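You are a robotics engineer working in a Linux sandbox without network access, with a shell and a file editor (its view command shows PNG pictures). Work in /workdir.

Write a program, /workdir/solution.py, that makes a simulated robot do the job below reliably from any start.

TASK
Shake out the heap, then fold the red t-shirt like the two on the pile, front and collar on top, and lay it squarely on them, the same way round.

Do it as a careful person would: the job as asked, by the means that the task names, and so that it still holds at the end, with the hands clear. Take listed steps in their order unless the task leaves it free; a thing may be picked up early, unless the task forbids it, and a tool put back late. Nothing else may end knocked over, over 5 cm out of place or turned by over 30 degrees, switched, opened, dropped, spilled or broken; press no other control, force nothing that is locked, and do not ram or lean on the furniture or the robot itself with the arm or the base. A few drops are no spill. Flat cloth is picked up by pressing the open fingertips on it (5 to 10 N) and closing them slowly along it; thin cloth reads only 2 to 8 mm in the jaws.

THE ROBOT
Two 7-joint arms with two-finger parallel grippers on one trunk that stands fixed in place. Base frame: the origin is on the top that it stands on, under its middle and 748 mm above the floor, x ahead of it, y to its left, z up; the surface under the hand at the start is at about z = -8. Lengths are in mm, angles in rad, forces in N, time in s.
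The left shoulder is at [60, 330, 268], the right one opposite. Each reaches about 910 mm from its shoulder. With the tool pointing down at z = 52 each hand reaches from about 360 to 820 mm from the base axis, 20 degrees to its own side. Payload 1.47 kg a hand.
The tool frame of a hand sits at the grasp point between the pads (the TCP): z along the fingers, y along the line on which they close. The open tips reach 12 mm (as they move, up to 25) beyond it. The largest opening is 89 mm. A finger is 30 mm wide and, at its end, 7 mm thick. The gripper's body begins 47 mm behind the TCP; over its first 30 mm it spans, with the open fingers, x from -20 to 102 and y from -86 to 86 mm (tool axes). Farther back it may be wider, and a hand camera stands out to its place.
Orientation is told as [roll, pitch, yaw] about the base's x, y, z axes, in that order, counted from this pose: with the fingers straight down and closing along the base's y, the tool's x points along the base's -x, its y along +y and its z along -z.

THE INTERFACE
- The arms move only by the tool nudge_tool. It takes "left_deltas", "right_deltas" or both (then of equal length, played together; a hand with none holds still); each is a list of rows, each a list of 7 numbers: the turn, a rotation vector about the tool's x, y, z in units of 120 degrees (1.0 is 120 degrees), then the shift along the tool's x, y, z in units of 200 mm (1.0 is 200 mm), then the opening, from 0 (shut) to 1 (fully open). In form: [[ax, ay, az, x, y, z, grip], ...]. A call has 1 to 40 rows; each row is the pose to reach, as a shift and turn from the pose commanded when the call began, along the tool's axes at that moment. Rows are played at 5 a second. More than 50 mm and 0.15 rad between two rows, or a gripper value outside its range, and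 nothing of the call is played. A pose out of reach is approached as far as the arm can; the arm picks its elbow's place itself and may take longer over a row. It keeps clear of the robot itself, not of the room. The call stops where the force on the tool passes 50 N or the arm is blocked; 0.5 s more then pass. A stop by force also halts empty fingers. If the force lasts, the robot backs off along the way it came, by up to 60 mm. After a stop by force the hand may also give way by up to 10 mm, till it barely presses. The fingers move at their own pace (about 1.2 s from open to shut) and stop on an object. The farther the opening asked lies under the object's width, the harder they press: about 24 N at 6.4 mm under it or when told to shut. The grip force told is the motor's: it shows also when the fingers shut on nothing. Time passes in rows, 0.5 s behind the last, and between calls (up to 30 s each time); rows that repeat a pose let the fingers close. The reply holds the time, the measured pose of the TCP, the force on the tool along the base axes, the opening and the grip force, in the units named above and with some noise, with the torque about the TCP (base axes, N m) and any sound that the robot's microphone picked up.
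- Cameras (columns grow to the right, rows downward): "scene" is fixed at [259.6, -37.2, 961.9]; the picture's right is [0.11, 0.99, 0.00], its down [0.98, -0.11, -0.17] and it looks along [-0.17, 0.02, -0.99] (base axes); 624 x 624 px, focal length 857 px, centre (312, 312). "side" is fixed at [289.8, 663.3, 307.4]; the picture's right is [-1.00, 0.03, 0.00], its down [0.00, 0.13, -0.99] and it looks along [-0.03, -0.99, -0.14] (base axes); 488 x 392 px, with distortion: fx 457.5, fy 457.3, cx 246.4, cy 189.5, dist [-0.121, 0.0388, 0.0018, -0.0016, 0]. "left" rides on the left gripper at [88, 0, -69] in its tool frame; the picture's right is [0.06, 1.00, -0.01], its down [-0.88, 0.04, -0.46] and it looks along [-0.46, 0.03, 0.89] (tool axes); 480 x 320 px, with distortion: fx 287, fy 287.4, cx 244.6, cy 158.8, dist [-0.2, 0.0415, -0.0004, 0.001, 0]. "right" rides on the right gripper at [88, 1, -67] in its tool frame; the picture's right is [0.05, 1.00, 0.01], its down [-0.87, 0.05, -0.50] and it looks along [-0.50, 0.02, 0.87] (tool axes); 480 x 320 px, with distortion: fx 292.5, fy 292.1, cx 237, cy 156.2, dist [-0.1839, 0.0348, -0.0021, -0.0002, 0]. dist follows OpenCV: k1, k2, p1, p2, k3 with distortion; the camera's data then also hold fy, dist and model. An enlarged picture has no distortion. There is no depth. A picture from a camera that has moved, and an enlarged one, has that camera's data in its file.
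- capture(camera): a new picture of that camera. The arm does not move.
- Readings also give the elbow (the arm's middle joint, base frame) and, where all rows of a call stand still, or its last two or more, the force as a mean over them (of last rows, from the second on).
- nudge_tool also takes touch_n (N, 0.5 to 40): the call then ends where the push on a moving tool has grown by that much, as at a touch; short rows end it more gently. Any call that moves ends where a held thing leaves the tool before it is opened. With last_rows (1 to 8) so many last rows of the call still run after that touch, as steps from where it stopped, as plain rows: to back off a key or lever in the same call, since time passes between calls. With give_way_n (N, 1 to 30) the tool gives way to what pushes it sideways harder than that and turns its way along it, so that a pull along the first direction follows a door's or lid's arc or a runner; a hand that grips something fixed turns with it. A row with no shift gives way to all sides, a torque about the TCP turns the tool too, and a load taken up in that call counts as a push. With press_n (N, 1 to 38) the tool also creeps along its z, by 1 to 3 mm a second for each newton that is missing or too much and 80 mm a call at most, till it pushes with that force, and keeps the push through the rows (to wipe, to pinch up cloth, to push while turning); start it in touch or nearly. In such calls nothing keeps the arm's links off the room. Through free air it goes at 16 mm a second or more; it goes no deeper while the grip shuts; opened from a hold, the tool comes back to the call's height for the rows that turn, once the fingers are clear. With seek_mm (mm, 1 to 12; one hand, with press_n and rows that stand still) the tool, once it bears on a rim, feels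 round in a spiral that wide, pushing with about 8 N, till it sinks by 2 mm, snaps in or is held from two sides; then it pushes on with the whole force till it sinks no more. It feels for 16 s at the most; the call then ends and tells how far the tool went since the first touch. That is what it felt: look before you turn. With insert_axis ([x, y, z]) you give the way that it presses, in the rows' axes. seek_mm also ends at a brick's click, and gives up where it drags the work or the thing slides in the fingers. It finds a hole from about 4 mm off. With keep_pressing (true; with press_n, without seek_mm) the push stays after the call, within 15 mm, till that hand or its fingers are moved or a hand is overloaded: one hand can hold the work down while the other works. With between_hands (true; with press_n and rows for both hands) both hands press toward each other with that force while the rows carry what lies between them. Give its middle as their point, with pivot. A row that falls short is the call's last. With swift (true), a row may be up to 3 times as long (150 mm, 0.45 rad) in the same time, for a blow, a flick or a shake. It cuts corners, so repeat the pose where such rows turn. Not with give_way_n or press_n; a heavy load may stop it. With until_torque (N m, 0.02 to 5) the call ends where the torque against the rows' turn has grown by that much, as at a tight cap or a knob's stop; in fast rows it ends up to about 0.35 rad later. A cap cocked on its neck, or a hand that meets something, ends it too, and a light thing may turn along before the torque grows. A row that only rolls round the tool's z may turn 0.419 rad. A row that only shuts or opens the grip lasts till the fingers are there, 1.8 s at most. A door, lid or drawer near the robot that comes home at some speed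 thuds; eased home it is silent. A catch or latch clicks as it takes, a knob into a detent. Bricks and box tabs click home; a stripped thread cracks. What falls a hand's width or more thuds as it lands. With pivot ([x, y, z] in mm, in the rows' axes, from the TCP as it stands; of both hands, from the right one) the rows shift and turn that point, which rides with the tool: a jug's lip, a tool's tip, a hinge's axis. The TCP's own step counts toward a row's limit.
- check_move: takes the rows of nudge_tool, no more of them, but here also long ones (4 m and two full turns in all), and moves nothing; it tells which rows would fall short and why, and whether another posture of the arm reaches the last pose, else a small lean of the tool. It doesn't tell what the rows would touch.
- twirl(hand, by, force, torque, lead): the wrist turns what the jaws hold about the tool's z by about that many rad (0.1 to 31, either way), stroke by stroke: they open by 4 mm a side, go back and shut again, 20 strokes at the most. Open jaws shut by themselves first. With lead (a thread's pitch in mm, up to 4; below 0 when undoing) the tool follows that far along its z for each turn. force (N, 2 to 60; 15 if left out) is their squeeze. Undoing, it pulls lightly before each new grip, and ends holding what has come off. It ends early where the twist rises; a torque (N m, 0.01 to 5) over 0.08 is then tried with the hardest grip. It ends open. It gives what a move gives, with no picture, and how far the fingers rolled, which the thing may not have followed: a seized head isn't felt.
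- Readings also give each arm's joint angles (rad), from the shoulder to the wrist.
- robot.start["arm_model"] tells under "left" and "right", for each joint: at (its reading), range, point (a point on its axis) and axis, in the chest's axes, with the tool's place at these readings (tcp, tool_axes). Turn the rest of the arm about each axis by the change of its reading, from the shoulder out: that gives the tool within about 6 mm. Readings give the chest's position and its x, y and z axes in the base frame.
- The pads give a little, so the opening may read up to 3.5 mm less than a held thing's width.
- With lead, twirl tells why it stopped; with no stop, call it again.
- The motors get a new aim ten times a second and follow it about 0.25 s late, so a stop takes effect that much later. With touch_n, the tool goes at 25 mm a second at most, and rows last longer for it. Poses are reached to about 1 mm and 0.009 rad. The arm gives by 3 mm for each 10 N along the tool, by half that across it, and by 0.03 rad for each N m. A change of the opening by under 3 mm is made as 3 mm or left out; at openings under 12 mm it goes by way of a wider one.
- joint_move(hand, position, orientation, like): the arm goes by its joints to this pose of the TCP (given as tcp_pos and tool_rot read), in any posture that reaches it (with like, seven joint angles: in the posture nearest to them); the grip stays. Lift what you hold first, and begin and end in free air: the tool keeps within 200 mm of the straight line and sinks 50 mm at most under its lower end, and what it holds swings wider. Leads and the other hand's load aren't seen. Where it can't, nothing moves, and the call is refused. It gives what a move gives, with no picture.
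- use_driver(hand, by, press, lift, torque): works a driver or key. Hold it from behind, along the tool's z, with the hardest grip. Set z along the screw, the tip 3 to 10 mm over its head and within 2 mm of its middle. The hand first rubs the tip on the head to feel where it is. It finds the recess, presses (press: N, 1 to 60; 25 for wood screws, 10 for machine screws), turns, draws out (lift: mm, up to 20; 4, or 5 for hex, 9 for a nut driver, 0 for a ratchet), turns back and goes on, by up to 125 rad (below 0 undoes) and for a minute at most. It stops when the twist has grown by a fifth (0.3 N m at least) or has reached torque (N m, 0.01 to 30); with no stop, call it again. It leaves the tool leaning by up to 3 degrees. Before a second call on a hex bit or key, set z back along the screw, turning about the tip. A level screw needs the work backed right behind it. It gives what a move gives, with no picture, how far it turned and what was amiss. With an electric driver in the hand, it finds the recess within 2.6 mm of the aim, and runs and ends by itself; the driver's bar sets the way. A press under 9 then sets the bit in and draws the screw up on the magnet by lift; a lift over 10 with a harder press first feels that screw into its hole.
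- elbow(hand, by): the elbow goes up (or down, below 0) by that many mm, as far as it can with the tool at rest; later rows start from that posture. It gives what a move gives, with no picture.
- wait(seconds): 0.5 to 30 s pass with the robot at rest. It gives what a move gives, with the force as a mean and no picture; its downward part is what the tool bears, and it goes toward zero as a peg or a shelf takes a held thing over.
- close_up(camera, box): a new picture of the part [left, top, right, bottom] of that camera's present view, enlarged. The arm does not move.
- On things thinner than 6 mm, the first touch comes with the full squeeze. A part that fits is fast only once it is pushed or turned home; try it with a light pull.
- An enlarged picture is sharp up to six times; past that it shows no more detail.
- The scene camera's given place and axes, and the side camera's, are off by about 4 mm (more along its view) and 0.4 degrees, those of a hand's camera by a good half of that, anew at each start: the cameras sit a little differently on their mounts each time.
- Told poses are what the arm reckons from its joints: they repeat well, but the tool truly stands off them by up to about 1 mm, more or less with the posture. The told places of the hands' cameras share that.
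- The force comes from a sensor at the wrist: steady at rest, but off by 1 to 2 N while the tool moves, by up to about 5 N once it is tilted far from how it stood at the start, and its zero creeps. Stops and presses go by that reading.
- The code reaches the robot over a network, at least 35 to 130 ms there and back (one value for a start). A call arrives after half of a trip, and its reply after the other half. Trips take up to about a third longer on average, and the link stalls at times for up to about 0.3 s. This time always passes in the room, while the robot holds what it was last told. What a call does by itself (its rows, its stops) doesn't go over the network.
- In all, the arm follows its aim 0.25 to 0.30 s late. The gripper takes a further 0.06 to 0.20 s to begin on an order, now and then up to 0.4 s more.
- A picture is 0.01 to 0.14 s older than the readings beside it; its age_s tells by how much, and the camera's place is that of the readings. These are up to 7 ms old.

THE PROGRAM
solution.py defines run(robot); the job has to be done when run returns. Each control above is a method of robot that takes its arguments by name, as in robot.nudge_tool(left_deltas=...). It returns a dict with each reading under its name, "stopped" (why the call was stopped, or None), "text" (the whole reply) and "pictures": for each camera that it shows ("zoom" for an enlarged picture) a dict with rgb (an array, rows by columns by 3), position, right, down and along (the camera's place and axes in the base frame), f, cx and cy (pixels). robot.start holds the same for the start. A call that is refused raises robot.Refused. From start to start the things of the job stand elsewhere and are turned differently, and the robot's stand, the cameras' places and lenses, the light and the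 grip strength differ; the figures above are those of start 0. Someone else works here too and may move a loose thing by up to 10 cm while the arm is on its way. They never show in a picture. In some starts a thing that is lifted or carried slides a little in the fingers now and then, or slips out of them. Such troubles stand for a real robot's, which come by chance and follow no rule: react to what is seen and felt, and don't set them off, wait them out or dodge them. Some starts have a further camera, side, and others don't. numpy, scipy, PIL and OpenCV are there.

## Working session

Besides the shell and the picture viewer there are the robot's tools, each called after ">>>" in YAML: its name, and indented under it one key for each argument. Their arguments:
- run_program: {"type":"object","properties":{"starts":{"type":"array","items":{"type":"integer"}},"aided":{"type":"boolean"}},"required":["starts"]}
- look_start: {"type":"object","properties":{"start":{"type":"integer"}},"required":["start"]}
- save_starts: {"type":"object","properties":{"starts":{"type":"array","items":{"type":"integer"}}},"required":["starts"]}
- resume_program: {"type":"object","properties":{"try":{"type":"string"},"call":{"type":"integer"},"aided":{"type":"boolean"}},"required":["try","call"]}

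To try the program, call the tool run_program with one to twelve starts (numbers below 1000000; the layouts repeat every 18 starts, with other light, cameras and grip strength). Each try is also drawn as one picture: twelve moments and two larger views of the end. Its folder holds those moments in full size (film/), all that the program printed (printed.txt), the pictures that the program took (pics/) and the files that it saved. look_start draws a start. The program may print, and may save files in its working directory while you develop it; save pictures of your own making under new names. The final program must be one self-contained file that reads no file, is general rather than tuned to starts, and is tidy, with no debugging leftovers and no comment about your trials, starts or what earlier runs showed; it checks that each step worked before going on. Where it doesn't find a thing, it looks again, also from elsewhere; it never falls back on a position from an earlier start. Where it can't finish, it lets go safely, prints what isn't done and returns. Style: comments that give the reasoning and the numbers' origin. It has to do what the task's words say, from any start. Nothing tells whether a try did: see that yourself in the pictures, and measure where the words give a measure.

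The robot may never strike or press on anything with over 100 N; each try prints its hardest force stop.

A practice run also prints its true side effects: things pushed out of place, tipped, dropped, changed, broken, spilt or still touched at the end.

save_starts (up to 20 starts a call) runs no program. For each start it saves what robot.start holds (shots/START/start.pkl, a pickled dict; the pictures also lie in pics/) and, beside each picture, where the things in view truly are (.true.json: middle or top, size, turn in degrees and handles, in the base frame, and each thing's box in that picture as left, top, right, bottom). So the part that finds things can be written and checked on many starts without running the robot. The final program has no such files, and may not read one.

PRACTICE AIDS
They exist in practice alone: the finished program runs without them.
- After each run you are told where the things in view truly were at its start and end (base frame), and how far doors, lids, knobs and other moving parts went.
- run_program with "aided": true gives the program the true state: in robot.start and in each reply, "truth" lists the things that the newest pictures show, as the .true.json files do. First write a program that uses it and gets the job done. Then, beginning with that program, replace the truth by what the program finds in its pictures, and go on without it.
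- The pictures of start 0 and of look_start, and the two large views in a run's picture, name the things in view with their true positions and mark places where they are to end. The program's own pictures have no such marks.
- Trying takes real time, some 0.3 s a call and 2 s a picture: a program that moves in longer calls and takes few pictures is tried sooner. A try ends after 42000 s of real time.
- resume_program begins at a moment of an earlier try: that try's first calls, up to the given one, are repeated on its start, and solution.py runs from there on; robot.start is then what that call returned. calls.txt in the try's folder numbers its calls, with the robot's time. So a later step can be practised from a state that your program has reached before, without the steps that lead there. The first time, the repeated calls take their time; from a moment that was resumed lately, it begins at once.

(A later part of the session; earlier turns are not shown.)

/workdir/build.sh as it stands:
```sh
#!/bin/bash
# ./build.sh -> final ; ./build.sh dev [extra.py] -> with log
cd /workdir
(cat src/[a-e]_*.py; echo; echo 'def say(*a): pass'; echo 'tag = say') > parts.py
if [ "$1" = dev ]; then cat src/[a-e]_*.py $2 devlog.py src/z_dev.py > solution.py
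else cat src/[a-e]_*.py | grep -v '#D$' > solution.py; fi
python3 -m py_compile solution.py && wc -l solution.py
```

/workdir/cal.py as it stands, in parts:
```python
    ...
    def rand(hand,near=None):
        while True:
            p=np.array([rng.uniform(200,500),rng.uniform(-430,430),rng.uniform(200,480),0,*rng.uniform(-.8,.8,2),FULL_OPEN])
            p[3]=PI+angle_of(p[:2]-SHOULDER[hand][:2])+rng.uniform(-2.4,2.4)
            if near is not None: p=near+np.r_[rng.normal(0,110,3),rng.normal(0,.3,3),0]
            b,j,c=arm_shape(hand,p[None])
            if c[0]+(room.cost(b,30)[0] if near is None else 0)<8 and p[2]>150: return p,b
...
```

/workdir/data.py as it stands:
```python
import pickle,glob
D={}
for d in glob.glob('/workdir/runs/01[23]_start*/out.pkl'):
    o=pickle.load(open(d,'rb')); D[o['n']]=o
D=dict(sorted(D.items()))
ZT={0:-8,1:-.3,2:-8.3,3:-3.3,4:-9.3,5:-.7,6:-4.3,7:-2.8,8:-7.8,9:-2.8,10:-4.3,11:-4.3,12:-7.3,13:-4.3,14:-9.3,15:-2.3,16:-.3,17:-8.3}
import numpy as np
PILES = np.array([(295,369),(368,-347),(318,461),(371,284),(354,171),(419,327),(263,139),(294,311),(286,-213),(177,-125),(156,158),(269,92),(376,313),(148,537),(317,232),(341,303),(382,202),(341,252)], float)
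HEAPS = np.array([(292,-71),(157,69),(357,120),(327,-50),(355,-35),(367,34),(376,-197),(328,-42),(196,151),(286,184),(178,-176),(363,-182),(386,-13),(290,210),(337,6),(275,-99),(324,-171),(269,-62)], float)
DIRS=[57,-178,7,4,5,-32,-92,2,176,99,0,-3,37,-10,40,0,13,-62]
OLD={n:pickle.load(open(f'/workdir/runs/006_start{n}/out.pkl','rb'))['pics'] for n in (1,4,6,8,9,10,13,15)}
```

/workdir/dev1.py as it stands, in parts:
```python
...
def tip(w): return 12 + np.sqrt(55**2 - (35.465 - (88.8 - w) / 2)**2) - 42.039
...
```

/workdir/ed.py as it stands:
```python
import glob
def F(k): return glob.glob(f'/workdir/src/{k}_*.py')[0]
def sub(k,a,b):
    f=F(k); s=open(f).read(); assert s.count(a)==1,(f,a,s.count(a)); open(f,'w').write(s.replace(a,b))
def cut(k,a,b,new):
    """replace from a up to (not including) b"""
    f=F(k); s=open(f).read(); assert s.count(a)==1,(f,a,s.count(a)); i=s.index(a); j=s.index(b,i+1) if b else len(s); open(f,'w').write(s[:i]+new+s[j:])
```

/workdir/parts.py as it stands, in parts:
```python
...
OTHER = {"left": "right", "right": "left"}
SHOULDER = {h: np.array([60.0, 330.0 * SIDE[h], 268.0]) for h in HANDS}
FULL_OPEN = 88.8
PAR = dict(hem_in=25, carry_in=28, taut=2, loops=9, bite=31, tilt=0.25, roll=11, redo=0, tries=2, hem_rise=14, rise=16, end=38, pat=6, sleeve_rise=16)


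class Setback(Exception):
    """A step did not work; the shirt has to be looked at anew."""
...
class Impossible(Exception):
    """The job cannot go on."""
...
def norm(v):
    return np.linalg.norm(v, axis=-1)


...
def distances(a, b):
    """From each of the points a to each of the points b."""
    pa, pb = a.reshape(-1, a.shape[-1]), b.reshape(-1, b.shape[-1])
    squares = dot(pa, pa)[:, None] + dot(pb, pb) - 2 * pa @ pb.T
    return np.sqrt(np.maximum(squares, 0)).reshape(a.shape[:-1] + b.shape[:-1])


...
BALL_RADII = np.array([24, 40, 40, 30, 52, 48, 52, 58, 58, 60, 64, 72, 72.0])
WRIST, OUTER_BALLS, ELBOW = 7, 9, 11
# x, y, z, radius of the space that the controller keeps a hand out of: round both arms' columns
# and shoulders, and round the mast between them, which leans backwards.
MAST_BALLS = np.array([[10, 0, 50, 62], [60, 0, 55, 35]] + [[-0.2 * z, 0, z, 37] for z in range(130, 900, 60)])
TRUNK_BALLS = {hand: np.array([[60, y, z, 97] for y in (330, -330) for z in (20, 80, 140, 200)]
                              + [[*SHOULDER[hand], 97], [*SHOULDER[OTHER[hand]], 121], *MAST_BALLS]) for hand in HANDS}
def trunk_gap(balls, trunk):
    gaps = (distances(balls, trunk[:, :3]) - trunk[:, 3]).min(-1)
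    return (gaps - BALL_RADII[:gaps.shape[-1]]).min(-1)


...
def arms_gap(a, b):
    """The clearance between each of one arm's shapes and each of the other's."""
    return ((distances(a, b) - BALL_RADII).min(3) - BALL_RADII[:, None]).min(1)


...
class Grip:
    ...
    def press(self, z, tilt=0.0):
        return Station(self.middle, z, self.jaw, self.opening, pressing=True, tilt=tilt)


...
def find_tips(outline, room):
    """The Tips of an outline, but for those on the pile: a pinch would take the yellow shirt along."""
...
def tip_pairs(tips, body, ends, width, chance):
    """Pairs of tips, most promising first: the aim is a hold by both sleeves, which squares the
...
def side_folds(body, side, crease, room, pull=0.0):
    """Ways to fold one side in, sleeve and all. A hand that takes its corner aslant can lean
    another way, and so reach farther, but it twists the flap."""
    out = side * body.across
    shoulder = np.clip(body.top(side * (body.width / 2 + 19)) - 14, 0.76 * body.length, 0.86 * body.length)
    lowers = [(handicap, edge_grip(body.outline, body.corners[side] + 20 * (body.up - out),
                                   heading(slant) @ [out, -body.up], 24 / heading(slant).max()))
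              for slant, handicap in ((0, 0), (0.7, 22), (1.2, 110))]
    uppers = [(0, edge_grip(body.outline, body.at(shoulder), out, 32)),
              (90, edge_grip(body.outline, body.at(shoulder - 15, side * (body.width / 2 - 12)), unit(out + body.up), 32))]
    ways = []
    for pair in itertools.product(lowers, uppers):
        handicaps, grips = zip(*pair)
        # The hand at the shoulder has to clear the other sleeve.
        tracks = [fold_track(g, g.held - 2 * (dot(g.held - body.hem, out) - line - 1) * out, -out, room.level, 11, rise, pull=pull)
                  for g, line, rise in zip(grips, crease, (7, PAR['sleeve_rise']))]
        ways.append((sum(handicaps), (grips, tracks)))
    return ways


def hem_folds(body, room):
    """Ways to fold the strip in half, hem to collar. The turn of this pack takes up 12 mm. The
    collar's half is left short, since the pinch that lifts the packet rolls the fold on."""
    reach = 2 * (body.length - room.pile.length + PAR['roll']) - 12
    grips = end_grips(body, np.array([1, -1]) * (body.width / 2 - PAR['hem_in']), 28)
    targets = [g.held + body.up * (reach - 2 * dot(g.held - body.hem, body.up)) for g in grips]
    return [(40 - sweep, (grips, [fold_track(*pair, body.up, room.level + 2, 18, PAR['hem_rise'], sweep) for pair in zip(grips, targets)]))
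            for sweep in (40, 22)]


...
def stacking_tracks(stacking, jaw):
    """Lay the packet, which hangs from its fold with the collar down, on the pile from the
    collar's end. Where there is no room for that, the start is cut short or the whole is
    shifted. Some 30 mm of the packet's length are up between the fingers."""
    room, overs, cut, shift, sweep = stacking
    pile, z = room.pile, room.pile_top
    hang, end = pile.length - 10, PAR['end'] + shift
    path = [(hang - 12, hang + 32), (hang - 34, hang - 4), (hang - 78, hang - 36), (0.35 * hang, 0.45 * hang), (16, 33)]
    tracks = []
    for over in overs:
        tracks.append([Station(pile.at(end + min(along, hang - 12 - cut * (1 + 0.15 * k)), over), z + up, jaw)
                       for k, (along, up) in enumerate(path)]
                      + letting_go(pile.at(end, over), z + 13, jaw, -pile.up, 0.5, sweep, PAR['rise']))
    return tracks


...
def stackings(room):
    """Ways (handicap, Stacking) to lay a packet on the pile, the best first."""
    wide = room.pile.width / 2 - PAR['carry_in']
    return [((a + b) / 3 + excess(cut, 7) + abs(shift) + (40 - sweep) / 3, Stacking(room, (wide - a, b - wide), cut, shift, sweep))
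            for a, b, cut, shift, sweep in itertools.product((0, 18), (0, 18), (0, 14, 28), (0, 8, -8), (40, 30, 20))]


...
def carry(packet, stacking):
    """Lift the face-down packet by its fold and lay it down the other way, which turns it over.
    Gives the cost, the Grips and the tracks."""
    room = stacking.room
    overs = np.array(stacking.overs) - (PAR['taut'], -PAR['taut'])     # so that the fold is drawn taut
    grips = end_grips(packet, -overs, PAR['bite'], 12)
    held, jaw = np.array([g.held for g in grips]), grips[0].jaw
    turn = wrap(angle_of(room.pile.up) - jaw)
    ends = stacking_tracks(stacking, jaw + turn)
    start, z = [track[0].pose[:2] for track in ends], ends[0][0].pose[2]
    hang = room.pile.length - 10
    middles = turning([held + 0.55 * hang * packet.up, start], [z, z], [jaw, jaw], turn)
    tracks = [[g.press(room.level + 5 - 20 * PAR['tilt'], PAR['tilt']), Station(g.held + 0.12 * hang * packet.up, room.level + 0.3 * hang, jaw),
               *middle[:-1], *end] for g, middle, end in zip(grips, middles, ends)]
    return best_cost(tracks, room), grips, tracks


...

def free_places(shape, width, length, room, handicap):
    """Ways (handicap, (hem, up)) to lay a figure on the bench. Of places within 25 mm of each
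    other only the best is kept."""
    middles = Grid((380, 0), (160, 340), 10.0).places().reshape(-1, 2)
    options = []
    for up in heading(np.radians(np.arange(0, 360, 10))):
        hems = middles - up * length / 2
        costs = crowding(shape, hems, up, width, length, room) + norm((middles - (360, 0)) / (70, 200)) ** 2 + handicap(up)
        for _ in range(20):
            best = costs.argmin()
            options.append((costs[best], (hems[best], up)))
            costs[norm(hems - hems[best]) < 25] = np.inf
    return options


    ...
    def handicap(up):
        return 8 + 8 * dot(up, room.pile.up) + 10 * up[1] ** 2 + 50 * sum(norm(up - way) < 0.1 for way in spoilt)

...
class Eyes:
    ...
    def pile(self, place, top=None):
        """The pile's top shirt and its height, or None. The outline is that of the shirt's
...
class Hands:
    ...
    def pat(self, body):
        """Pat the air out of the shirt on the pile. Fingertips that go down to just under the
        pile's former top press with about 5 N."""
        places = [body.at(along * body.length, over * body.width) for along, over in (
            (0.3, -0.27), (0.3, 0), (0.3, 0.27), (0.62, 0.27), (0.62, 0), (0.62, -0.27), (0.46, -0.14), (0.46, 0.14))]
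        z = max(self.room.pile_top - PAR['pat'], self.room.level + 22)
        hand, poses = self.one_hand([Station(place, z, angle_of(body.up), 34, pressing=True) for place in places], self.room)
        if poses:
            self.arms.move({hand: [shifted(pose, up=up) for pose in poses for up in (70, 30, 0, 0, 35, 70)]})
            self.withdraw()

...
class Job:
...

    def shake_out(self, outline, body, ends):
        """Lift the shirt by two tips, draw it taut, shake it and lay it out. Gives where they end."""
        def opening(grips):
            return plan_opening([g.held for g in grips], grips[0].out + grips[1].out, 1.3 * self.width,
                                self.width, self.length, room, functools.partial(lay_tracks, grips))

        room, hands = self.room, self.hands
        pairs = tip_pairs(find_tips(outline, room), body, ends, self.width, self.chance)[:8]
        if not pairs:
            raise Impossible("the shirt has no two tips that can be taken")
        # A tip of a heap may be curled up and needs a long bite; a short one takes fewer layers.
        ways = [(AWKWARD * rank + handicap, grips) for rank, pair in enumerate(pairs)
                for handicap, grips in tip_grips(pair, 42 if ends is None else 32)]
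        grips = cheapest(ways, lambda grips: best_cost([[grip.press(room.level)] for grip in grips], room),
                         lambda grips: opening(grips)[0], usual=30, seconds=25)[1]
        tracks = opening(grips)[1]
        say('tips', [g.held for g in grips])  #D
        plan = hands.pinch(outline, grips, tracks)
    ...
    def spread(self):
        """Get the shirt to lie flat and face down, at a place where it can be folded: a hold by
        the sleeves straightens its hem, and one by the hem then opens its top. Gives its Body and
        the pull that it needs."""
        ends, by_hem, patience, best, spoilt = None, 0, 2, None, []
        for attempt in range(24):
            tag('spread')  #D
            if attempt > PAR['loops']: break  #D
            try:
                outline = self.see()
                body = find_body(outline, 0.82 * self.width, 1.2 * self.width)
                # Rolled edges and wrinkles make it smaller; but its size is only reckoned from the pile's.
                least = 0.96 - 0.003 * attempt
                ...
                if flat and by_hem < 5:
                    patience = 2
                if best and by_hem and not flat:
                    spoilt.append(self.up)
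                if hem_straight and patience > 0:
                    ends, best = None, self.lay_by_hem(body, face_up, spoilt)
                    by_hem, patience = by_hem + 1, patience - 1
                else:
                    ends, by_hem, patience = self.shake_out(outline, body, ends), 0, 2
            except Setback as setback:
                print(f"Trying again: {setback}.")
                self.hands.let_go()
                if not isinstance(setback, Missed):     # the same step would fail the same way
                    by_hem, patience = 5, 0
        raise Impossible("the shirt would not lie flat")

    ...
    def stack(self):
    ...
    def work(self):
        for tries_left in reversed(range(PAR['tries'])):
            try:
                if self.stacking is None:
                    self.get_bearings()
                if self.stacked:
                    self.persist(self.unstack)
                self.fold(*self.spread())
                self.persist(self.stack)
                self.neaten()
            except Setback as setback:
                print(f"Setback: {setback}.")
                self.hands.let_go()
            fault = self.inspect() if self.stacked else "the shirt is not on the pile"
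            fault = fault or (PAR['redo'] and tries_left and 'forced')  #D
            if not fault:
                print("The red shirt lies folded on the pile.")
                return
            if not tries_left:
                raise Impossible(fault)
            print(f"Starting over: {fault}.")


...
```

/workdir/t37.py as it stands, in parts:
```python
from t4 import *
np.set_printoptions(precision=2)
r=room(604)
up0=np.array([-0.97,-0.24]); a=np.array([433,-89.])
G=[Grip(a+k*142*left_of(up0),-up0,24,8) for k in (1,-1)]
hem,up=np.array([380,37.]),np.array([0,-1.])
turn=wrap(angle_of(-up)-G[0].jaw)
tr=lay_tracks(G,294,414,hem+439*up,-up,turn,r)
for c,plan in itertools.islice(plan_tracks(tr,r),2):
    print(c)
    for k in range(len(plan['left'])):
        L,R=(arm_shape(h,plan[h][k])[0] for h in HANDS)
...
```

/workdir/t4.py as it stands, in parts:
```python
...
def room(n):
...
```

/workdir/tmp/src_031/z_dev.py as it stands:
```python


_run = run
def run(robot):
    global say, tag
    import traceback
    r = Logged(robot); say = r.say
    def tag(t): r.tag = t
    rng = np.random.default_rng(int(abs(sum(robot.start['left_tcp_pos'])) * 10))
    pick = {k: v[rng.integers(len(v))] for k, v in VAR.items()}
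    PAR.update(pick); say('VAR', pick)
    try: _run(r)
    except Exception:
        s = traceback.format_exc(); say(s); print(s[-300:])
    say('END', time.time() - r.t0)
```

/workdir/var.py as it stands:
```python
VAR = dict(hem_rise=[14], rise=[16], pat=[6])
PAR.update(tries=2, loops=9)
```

```bash
cd /workdir && cat > t39.py <<'E'
from parts import *
import pickle,re,glob
np.set_printoptions(precision=0,suppress=True,linewidth=220)
S=[s for f in sorted(glob.glob('runs/032_*/out.pkl')) for s in pickle.load(open(f,'rb'))]
def mov(p,a): return np.stack([p[:,7]-d*a[:,9] for d in (0,40,80,120,160,200,247)]+[p[:,5]],1)
def oth(p,a,h):
    p,a=p[0],a[0]; Sh=SHOULDER[h]
    return np.array([*np.linspace(Sh,p[3],5)[:-1],*np.linspace(p[3],p[5],6)]+[p[7]-d*a[9] for d in (247,200,160,120,80,40,0)])
OK=[];ST=[]
for s in S:
    m=re.search(r'\(row (\d+): ([^;]*)',s['text']); k=int(m[1])-1 if m else 40
    D=distances(mov(*s['pts']),oth(*s['opts'],OTHER[s['h']]))
    G=np.array([distances(b,s['oballs'][0])-BALL_RADII-BALL_RADII[:,None] for b in s['balls']])
    if k>1: OK.append(D[:k-1].min(0))
    if m and 'other arm' in m[2]: ST.append((G[max(k-1,0)].min(),np.unravel_index(G[max(k-1,0)].argmin(),(13,13)),D[max(k-1,0)],k,s))
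OK=np.array(OK); print('S . . . E . . . . W F 200 160 120 80 40 0'); print(np.sort(OK,0)[3])
for g,ij,D,k,s in sorted(ST,key=lambda t:-t[0])[:40]:
    i,j=np.unravel_index(D.argmin(),D.shape); print(round(g),tuple(map(int,ij)),'row',k,'near',i,j,round(D.min()),'shoulder',round(D[:,0].min()),'trunk',round(trunk_gap(s['balls'][max(k-1,0)][:9],TRUNK_BALLS[s['h']])))
E
OMP_NUM_THREADS=1 timeout 300 python3 t39.py
```

```text
S . . . E . . . . W F 200 160 120 80 40 0
[[173. 128. 107. 132. 176. 149. 123. 111. 105. 107.  73.  62.  40.  18.  24.  12.  15.]
 [203. 163. 128. 133. 159. 128. 116. 105. 107. 101.  77.  70.  49.  33.  12.  15.  17.]
 [224. 189. 151. 135. 151. 124. 115. 100.  97. 104.  97.  91.  62.  34.  28.  29.  29.]
 [236. 198. 161. 133. 133. 117. 109.  90.  97. 114.  92.  90.  62.  43.  41.  41.  33.]
 [240. 194. 169. 137. 128. 112.  95.  84. 100. 108.  86.  85.  76.  62.  68.  59.  42.]
 [247. 195. 156. 140. 128. 116.  92.  88.  72. 100.  85.  85.  86.  89.  89.  70.  68.]
 [250. 205. 155. 131. 125.  96. 100.  70.  61.  95.  80.  85.  85.  92.  97.  89.  80.]
 [305. 257. 218. 199. 179. 159. 146. 129. 116. 122.  79.  80.  85.  76.  85.  85.  99.]]
74 (2, 12) row 11 near 0 1 172 shoulder 191 trunk 46
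70 (2, 12) row 16 near 1 16 169 shoulder 203 trunk 58
70 (2, 12) row 12 near 0 1 168 shoulder 195 trunk 50
69 (2, 12) row 11 near 0 2 168 shoulder 200 trunk 55
63 (0, 12) row 11 near 1 16 158 shoulder 198 trunk 53
61 (0, 12) row 16 near 0 2 157 shoulder 191 trunk 46
49 (1, 0) row 12 near 2 16 142 shoulder 189 trunk 44
46 (3, 11) row 21 near 0 2 168 shoulder 212 trunk 67
33 (1, 12) row 16 near 0 1 168 shoulder 196 trunk 51
30 (0, 12) row 24 near 0 2 126 shoulder 177 trunk 32
28 (1, 12) row 21 near 4 5 153 shoulder 208 trunk 57
26 (6, 11) row 19 near 6 3 142 shoulder 232 trunk 40
26 (6, 12) row 17 near 6 3 141 shoulder 225 trunk 48
25 (6, 11) row 22 near 6 3 138 shoulder 231 trunk 41
20 (1, 5) row 22 near 0 12 97 shoulder 510 trunk 229
19 (0, 6) row 7 near 0 11 94 shoulder 455 trunk 220
19 (1, 6) row 19 near 0 11 89 shoulder 445 trunk 198
18 (1, 12) row 23 near 5 4 140 shoulder 229 trunk 53
16 (6, 11) row 22 near 6 3 126 shoulder 231 trunk 45
15 (6, 1) row 27 near 4 16 86 shoulder 295 trunk 122
15 (0, 6) row 14 near 0 10 91 shoulder 455 trunk 226
13 (6, 0) row 19 near 6 16 89 shoulder 431 trunk 203
11 (1, 6) row 9 near 0 11 124 shoulder 347 trunk 159
10 (6, 0) row 12 near 6 16 86 shoulder 434 trunk 196
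10 (2, 5) row 16 near 1 12 128 shoulder 547 trunk 113
10 (0, 5) row 18 near 0 11 81 shoulder 433 trunk 184
9 (1, 9) row 25 near 0 7 94 shoulder 316 trunk 167
9 (6, 1) row 25 near 5 16 92 shoulder 340 trunk 139
9 (6, 11) row 25 near 6 3 129 shoulder 240 trunk 51
9 (0, 2) row 16 near 0 13 87 shoulder 303 trunk 146
9 (1, 7) row 9 near 0 11 127 shoulder 333 trunk 128
8 (6, 1) row 16 near 5 16 84 shoulder 427 trunk 198
8 (6, 0) row 18 near 6 16 84 shoulder 432 trunk 192
8 (0, 6) row 13 near 0 10 84 shoulder 455 trunk 212
8 (7, 1) row 11 near 6 16 105 shoulder 515 trunk 112
7 (1, 7) row 15 near 0 10 129 shoulder 352 trunk 130
7 (6, 1) row 8 near 6 16 116 shoulder 526 trunk 101
7 (1, 7) row 9 near 0 10 117 shoulder 347 trunk 131
6 (1, 5) row 17 near 3 10 117 shoulder 468 trunk 255
6 (0, 7) row 26 near 0 9 88 shoulder 376 trunk 140
```

```bash
cd /workdir && export OMP_NUM_THREADS=1 && cp parts.py tmp/parts_031.py && cat > e1.py <<'E'
from ed import *
sub('c','''WRIST, OUTER_BALLS, ELBOW = 7, 9, 11
''','''WRIST, OUTER_BALLS, ELBOW = 7, 9, 11
# The controller stops a hand the sooner, the nearer to the shoulder it would meet the other arm.
BERTHS = np.array([0, 0, 0, 0, 0, 4, 8, 8, 16, 16, 16, 26, 26])
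PAIR_RADII = np.add.outer(BALL_RADII, BALL_RADII) + np.maximum.outer(BERTHS, BERTHS)
''')
sub('c','''    return ((distances(a, b) - BALL_RADII).min(3) - BALL_RADII[:, None]).min(1)''','''    return (distances(a, b) - PAIR_RADII[:, None]).min((1, 3))''')
E
PYTHONPATH=. python3 e1.py && ./build.sh dev var.py && sed -i 's/-BALL_RADII-BALL_RADII\[:,None\]/-PAIR_RADII/' t37.py && timeout 300 python3 t37.py | cut -c1-125 && python3 - <<'E'
import timeit,numpy as np,sys
sys.path.insert(0,'/workdir'); sys.path.insert(0,'/workdir/tmp')
import parts,parts_031
a=np.random.rand(26,13,3)*300;b=np.random.rand(26,13,3)*300
for m in (parts,parts_031): print(timeit.timeit(lambda:m.arms_gap(a,b),number=200)/200)
print(timeit.timeit(lambda:(parts.distances(a, b) - parts.PAIR_RADII[:, None]).min(1).min(2),number=200)/200)
E
```

```text
2239 solution.py
67.56125638826543
0 [391.16  46.82  -4.3    1.81  -0.07   0.29] [ 459.32 -228.66   -4.3     4.95   -0.04    0.15] gap 72 3 3 [405.  -8. 115.] [
1 [328.35  31.28 119.9    1.81  -0.07   0.29] [ 396.51 -244.2   119.9     4.95   -0.04    0.15] gap 72 3 3 [342. -24. 239.] [
2 [261.84 -31.62 469.7    1.81  -0.07   0.29] [ 330.   -307.1   469.7     4.95    0.21    0.21] gap 74 3 3 [275. -86. 588.] [
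3 [226.22 -94.72 469.7    2.48  -0.08   0.38] [ 449.7  -269.64  469.7     5.62   -0.12    0.09] gap 74 3 3 [ 287. -109.  587.
4 [ 238.11 -195.    469.7     3.14   -0.3     0.75] [ 521.89 -195.    469.7     6.28   -0.45    0.25] gap 28 1 8 [ 211. -159.
5 [ 233.   -195.    469.7     3.14   -0.3     0.75] [ 527.   -195.    469.7     6.28   -0.45    0.25] gap 28 1 9 [ 206. -159.
6 [ 233.   -427.    444.7     3.14   -0.6     1.  ] [ 527.   -427.    444.7     6.28   -0.45    0.5 ] gap -1 5 9 [ 134. -262.
7 [ 233.   -392.    409.7     3.14   -0.45    1.  ] [ 527.   -392.    409.7     6.28   -0.45    0.5 ] gap 18 4 9 [ 171. -273.
8 [ 233.   -357.    384.7     3.14   -0.3     1.  ] [ 527.   -357.    384.7     6.28   -0.45    0.5 ] gap 35 1 8 [ 206. -300.
9 [ 233.   -180.    202.7     3.14   -0.3     0.25] [ 527.   -180.    202.7     6.28   -0.45    0.25] gap 42 6 9 [ 154. -114.
10 [233.    -3.    19.7    3.14  -0.3   -0.  ] [527.    -3.    19.7    6.28  -0.45  -0.  ] gap 76 3 3 [290.  -3. 138.] [407. 
11 [233.    15.     1.7    3.14  -0.3   -0.  ] [527.    15.     1.7    6.28  -0.45  -0.  ] gap 76 3 3 [290.  15. 120.] [407. 
12 [233.    51.     3.7    3.14  -0.3   -0.25] [527.    51.     3.7    6.28  -0.45  -0.  ] gap 80 3 3 [290.  25. 125.] [407. 
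13 [233.    60.    56.7    3.14  -0.3   -0.25] [527.    60.    56.7    6.28  -0.45  -0.  ] gap 70 3 7 [290.  34. 178.] [394. 
88.31825147535037
0 [391.16  46.82  -4.3    1.81  -0.     0.  ] [ 459.32 -228.66   -4.3     1.81   -0.04    0.15] gap 92 3 4 [412. -39.  89.] [
1 [328.35  31.28 119.9    1.81   0.     0.  ] [ 396.51 -244.2   119.9     1.81   -0.04    0.15] gap 92 3 4 [349. -54. 213.] [
2 [261.84 -31.62 469.7    1.81   0.     0.  ] [ 330.   -307.1   469.7     1.81    0.21    0.21] gap 96 3 4 [ 283. -117.  563.
3 [226.22 -94.72 469.7    2.48   0.15   0.2 ] [ 449.7  -269.64  469.7     2.48   -0.12    0.09] gap 94 3 4 [ 310. -131.  562.
4 [ 238.11 -195.    469.7     3.14   -0.      0.5 ] [ 521.89 -195.    469.7     3.14   -0.6    -0.25] gap 21 1 8 [ 238. -180.
5 [ 233.   -195.    469.7     3.14   -0.      0.75] [ 527.   -195.    469.7     3.14   -0.6    -0.25] gap 42 1 8 [ 233. -158.
6 [ 233.   -427.    444.7     3.14   -0.      1.  ] [ 527.   -427.    444.7     3.14   -0.6    -0.5 ] gap 16 1 9 [ 233. -369.
7 [ 233.   -392.    409.7     3.14   -0.      1.  ] [ 527.   -392.    409.7     3.14   -0.6    -0.5 ] gap 36 1 8 [ 233. -334.
8 [ 233.   -357.    384.7     3.14   -0.15    0.75] [ 527.   -357.    384.7     3.14   -0.6    -0.5 ] gap 25 1 8 [ 219. -320.
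9 [ 233.   -180.    202.7     3.14   -0.15    0.5 ] [ 527.   -180.    202.7     3.14   -0.75   -0.  ] gap 29 3 5 [ 307. -132.
10 [233.    -3.    19.7    3.14  -0.3   -0.25] [527.    -3.    19.7    3.14  -0.9    0.25] gap 14 3 6 [290. -29. 137.] [317. 
11 [233.    15.     1.7    3.14  -0.3   -0.25] [527.    15.     1.7    3.14  -0.9    0.25] gap 14 3 6 [290. -11. 119.] [317. 
12 [233.    51.     3.7    3.14  -0.3   -0.25] [527.    51.     3.7    3.14  -0.9    0.25] gap 14 3 6 [290.  25. 125.] [317. 
13 [233.    60.    56.7    3.14  -0.3   -0.25] [527.    60.    56.7    3.14  -0.9    0.25] gap 9 3 7 [290.  34. 178.] [330.  
0.0009934239399444777
0.001030937140021706
0.0007155502049863571
```

```bash
cd /workdir && export OMP_NUM_THREADS=1 && cat > e1.py <<'E'
from ed import *
sub('c','''(distances(a, b) - PAIR_RADII[:, None]).min((1, 3))''','''(distances(a, b) - PAIR_RADII[:, None]).min(1).min(2)''')
sub('e','''    def shake_out(self, outline, body, ends):
        """Lift the shirt by two tips, draw it taut, shake it and lay it out. Gives where they end."""''','''    def shake_out(self, outline, body, ends, shunned):
        """Lift the shirt by two tips, draw it taut, shake it and lay it out. Gives where they end.
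        Of the tips that lie worst for the arms, so many are `shunned`."""''')
sub('e','''        pairs = tip_pairs(find_tips(outline, room), body, ends, self.width, self.chance)[:8]
''','''        tips = sorted(find_tips(outline, room), key=lambda tip: off_centre(tip.place))
        pairs = tip_pairs(tips[:max(len(tips) - shunned, 4)], body, ends, self.width, self.chance)[:8]
''')
sub('e','''            raise Impossible("the shirt has no two tips that can be taken")''','''            raise Setback("the shirt has no two tips that can be taken")''')
sub('e','''        ends, by_hem, patience, best, spoilt = None, 0, 2, None, []''','''        ends, by_hem, patience, best, spoilt, shunned = None, 0, 2, None, [], 0''')
sub('e','''self.shake_out(outline, body, ends), 0, 2
''','''self.shake_out(outline, body, ends, shunned), 0, 2
                shunned = 0
''')
sub('e','''                    by_hem, patience = 5, 0
''','''                    by_hem, patience, shunned = 5, 0, (shunned + 2 * (patience == 0)) % 10
''')
sub('d',''' + norm((middles - (360, 0)) / (70, 200)) ** 2 + handicap(up)''',''' + off_centre(middles) ** 2 + handicap(up)''')
sub('d','''def free_places(''','''def off_centre(places):
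    """How far places lie from where both arms work best: 1 at the rim of that oval."""
    return norm((places - (360, 0)) / (70, 200))


def free_places(''')
# constants
sub('a','''PAR = dict(hem_in=25, carry_in=28, taut=2, loops=9, bite=31, tilt=0.25, roll=11, redo=0, tries=2, hem_rise=14, rise=16, end=38, pat=6, sleeve_rise=16)
''','''PAR = dict(loops=9, redo=0, tries=2)  #D
''')
sub('d',"(7, PAR['sleeve_rise'])","(7, 16)")
sub('d',"room.pile.length + PAR['roll'])","room.pile.length + 11)")
sub('d',"The\n    collar's half is left short, since","The\n    collar's half is left 11 mm short, since")
sub('d',"PAR['hem_in']","25")
sub('d',"PAR['hem_rise']","14")
sub('d',"PAR['end']","38")
sub('d',"PAR['rise']","16")
sub('d',"PAR['carry_in']","28")
sub('d',"(PAR['taut'], -PAR['taut'])","(2, -2)")
sub('d',"PAR['bite']","31")
sub('d','''    tracks = [[g.press(room.level + 5 - 20 * PAR['tilt'], PAR['tilt']), Station''','''    # The hands tilt, so that the outer fingertip is on the bench while the inner one is on the packet.
    tracks = [[g.press(room.level, 0.25), Station''')
sub('e',"PAR['pat']","6")
sub('e','''        for tries_left in reversed(range(PAR['tries'])):
''','''        for tries_left in reversed(range(4)):
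            if tries_left >= PAR['tries']: continue  #D
''')
E
PYTHONPATH=. python3 e1.py && echo "VAR = {}
PAR.update(tries=3, loops=12)" > var.py && ./build.sh dev var.py && grep -n "PAR" src/[a-e]*.py && timeout 400 python3 fake2.py 2>&1 | tail -5
```

```text
2249 solution.py
src/a_head.py:23:PAR = dict(loops=9, redo=0, tries=2)  #D
src/c_arm.py:49:PARKED = {hand: resting(hand, 0.75 * SIDE[hand]) for hand in HANDS}     # out of the other's view
src/e_job.py:43:        self.arms.reach({hand: views[hand].poses[0], OTHER[hand]: PARKED[OTHER[hand]]})
src/e_job.py:173:            arms.reach({hand: shifted(pose, up=130), OTHER[hand]: PARKED[OTHER[hand]]})
src/e_job.py:275:            self.arms.reach(stand_off({hand: poses[0], OTHER[hand]: PARKED[OTHER[hand]]}, room, 150))
src/e_job.py:518:            if attempt > PAR['loops']: break  #D
src/e_job.py:683:            if tries_left >= PAR['tries']: continue  #D
src/e_job.py:696:            fault = fault or (PAR['redo'] and tries_left and 'forced')  #D
   route right [3, 6, 6, 6, 9]
neckline 0.8948322226957156
edges [-18.  20.  21.  10.] size 200 224 turn -3.0 over 5 rough 7.7 True
The red shirt lies folded on the pile.
53.81979966163635
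```

```bash
cd /workdir && export OMP_NUM_THREADS=1 && timeout 570 python3 t4.py 486 487 488 510 492 531 533 535 586 515 497 499 2>&1 | cut -c1-200
```

```text
487/1 by [0. 0.] stack 8 (0, 0, 40) 2s | open 14 [317.   0.] 0 8s | spread 65 (lay 14 fold [ 9. 14.  8. 16.] crowd 0) [142.  10.] 0 pull 0 12s
488/2 by [0. 0.] stack 20 (0, 0, 20) 9s | open 10 [493.  90.] 180 15s | spread 74 (lay 5 fold [ 8. 30.  5. 28.] crowd 0) [605.  68.] -170 pull 0 32s
486/0 by [0. 0.] stack 40 (0, 0, 40) 13s | open 18 [477.  15.] -160 18s | spread 116 (lay 11 fold [ 9. 38.  5. 47.] crowd 0) [575.  68.] -170 pull 0 81s
510/6 by [0. 0.] stack 23 (0, 0, 30) 11s | open 38 [ 486. -249.] 130 17s | spread 232 (lay 8 fold [33. 65.  6. 40.] crowd 36) [547. -10.] -140 pull 0 80s
492/6 by [0. 0.] stack 24 (0, 0, 30) 11s | open 38 [ 496. -249.] 130 17s | spread 280 (lay 65 fold [33. 68.  6. 41.] crowd 26) [547. -10.] -140 pull 0 86s
531/9 by [0. 0.] stack 38 (0, 0, 20) 13s | open 19 [261. 212.] -30 15s | spread 236 (lay 10 fold [ 7. 15. 12. 45.] crowd 82) [402. 355.] -80 pull 0 76s
533/11 by [0. 0.] stack 23 (0, 0, 40) 10s | open 34 [ 519. -148.] -150 17s | spread 463 (lay 6 fold [ 40. 125.  10.  34.] crowd 189) [537. -50.] -140 pull 0 92s
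535/13 by [220. -80.] stack 20 (0, 0, 40) 41s | open 26 [493. 160.] 180 47s | spread 163 (lay 13 fold [12. 54. 15. 30.] crowd 0) [575. 198.] -170 pull 0 103s
515/11 by [0. 0.] stack 24 (0, 0, 40) 10s | open 34 [ 519. -148.] -150 17s | spread 388 (lay 6 fold [124.  65.   9.  33.] crowd 32) [559. -81.] -150 pull 0 85s
586/10 by [160.  20.] stack 23 (0, 0, 40) 46s | open 43 [ 453. -180.] 180 53s TWO | spread 530 (lay 30 fold [ 14. 160.  31.  84.] crowd 1) [275.  45.] -70 pull 55 138s
497/11 by [0. 0.] stack 24 (0, 0, 40) 10s | open 42 [ 519. -148.] -150 17s | spread 439 (lay 35 fold [33. 45. 11. 45.] crowd 13) [555. -25.] -110 pull 55 88s
499/13 by [ 240. -100.] stack 16 (0, 0, 40) 40s | open 28 [493. 160.] 180 47s | spread 422 (lay 17 fold [13. 60. 16. 27.] crowd 0) [565. 208.] -170 pull 0 125s
```

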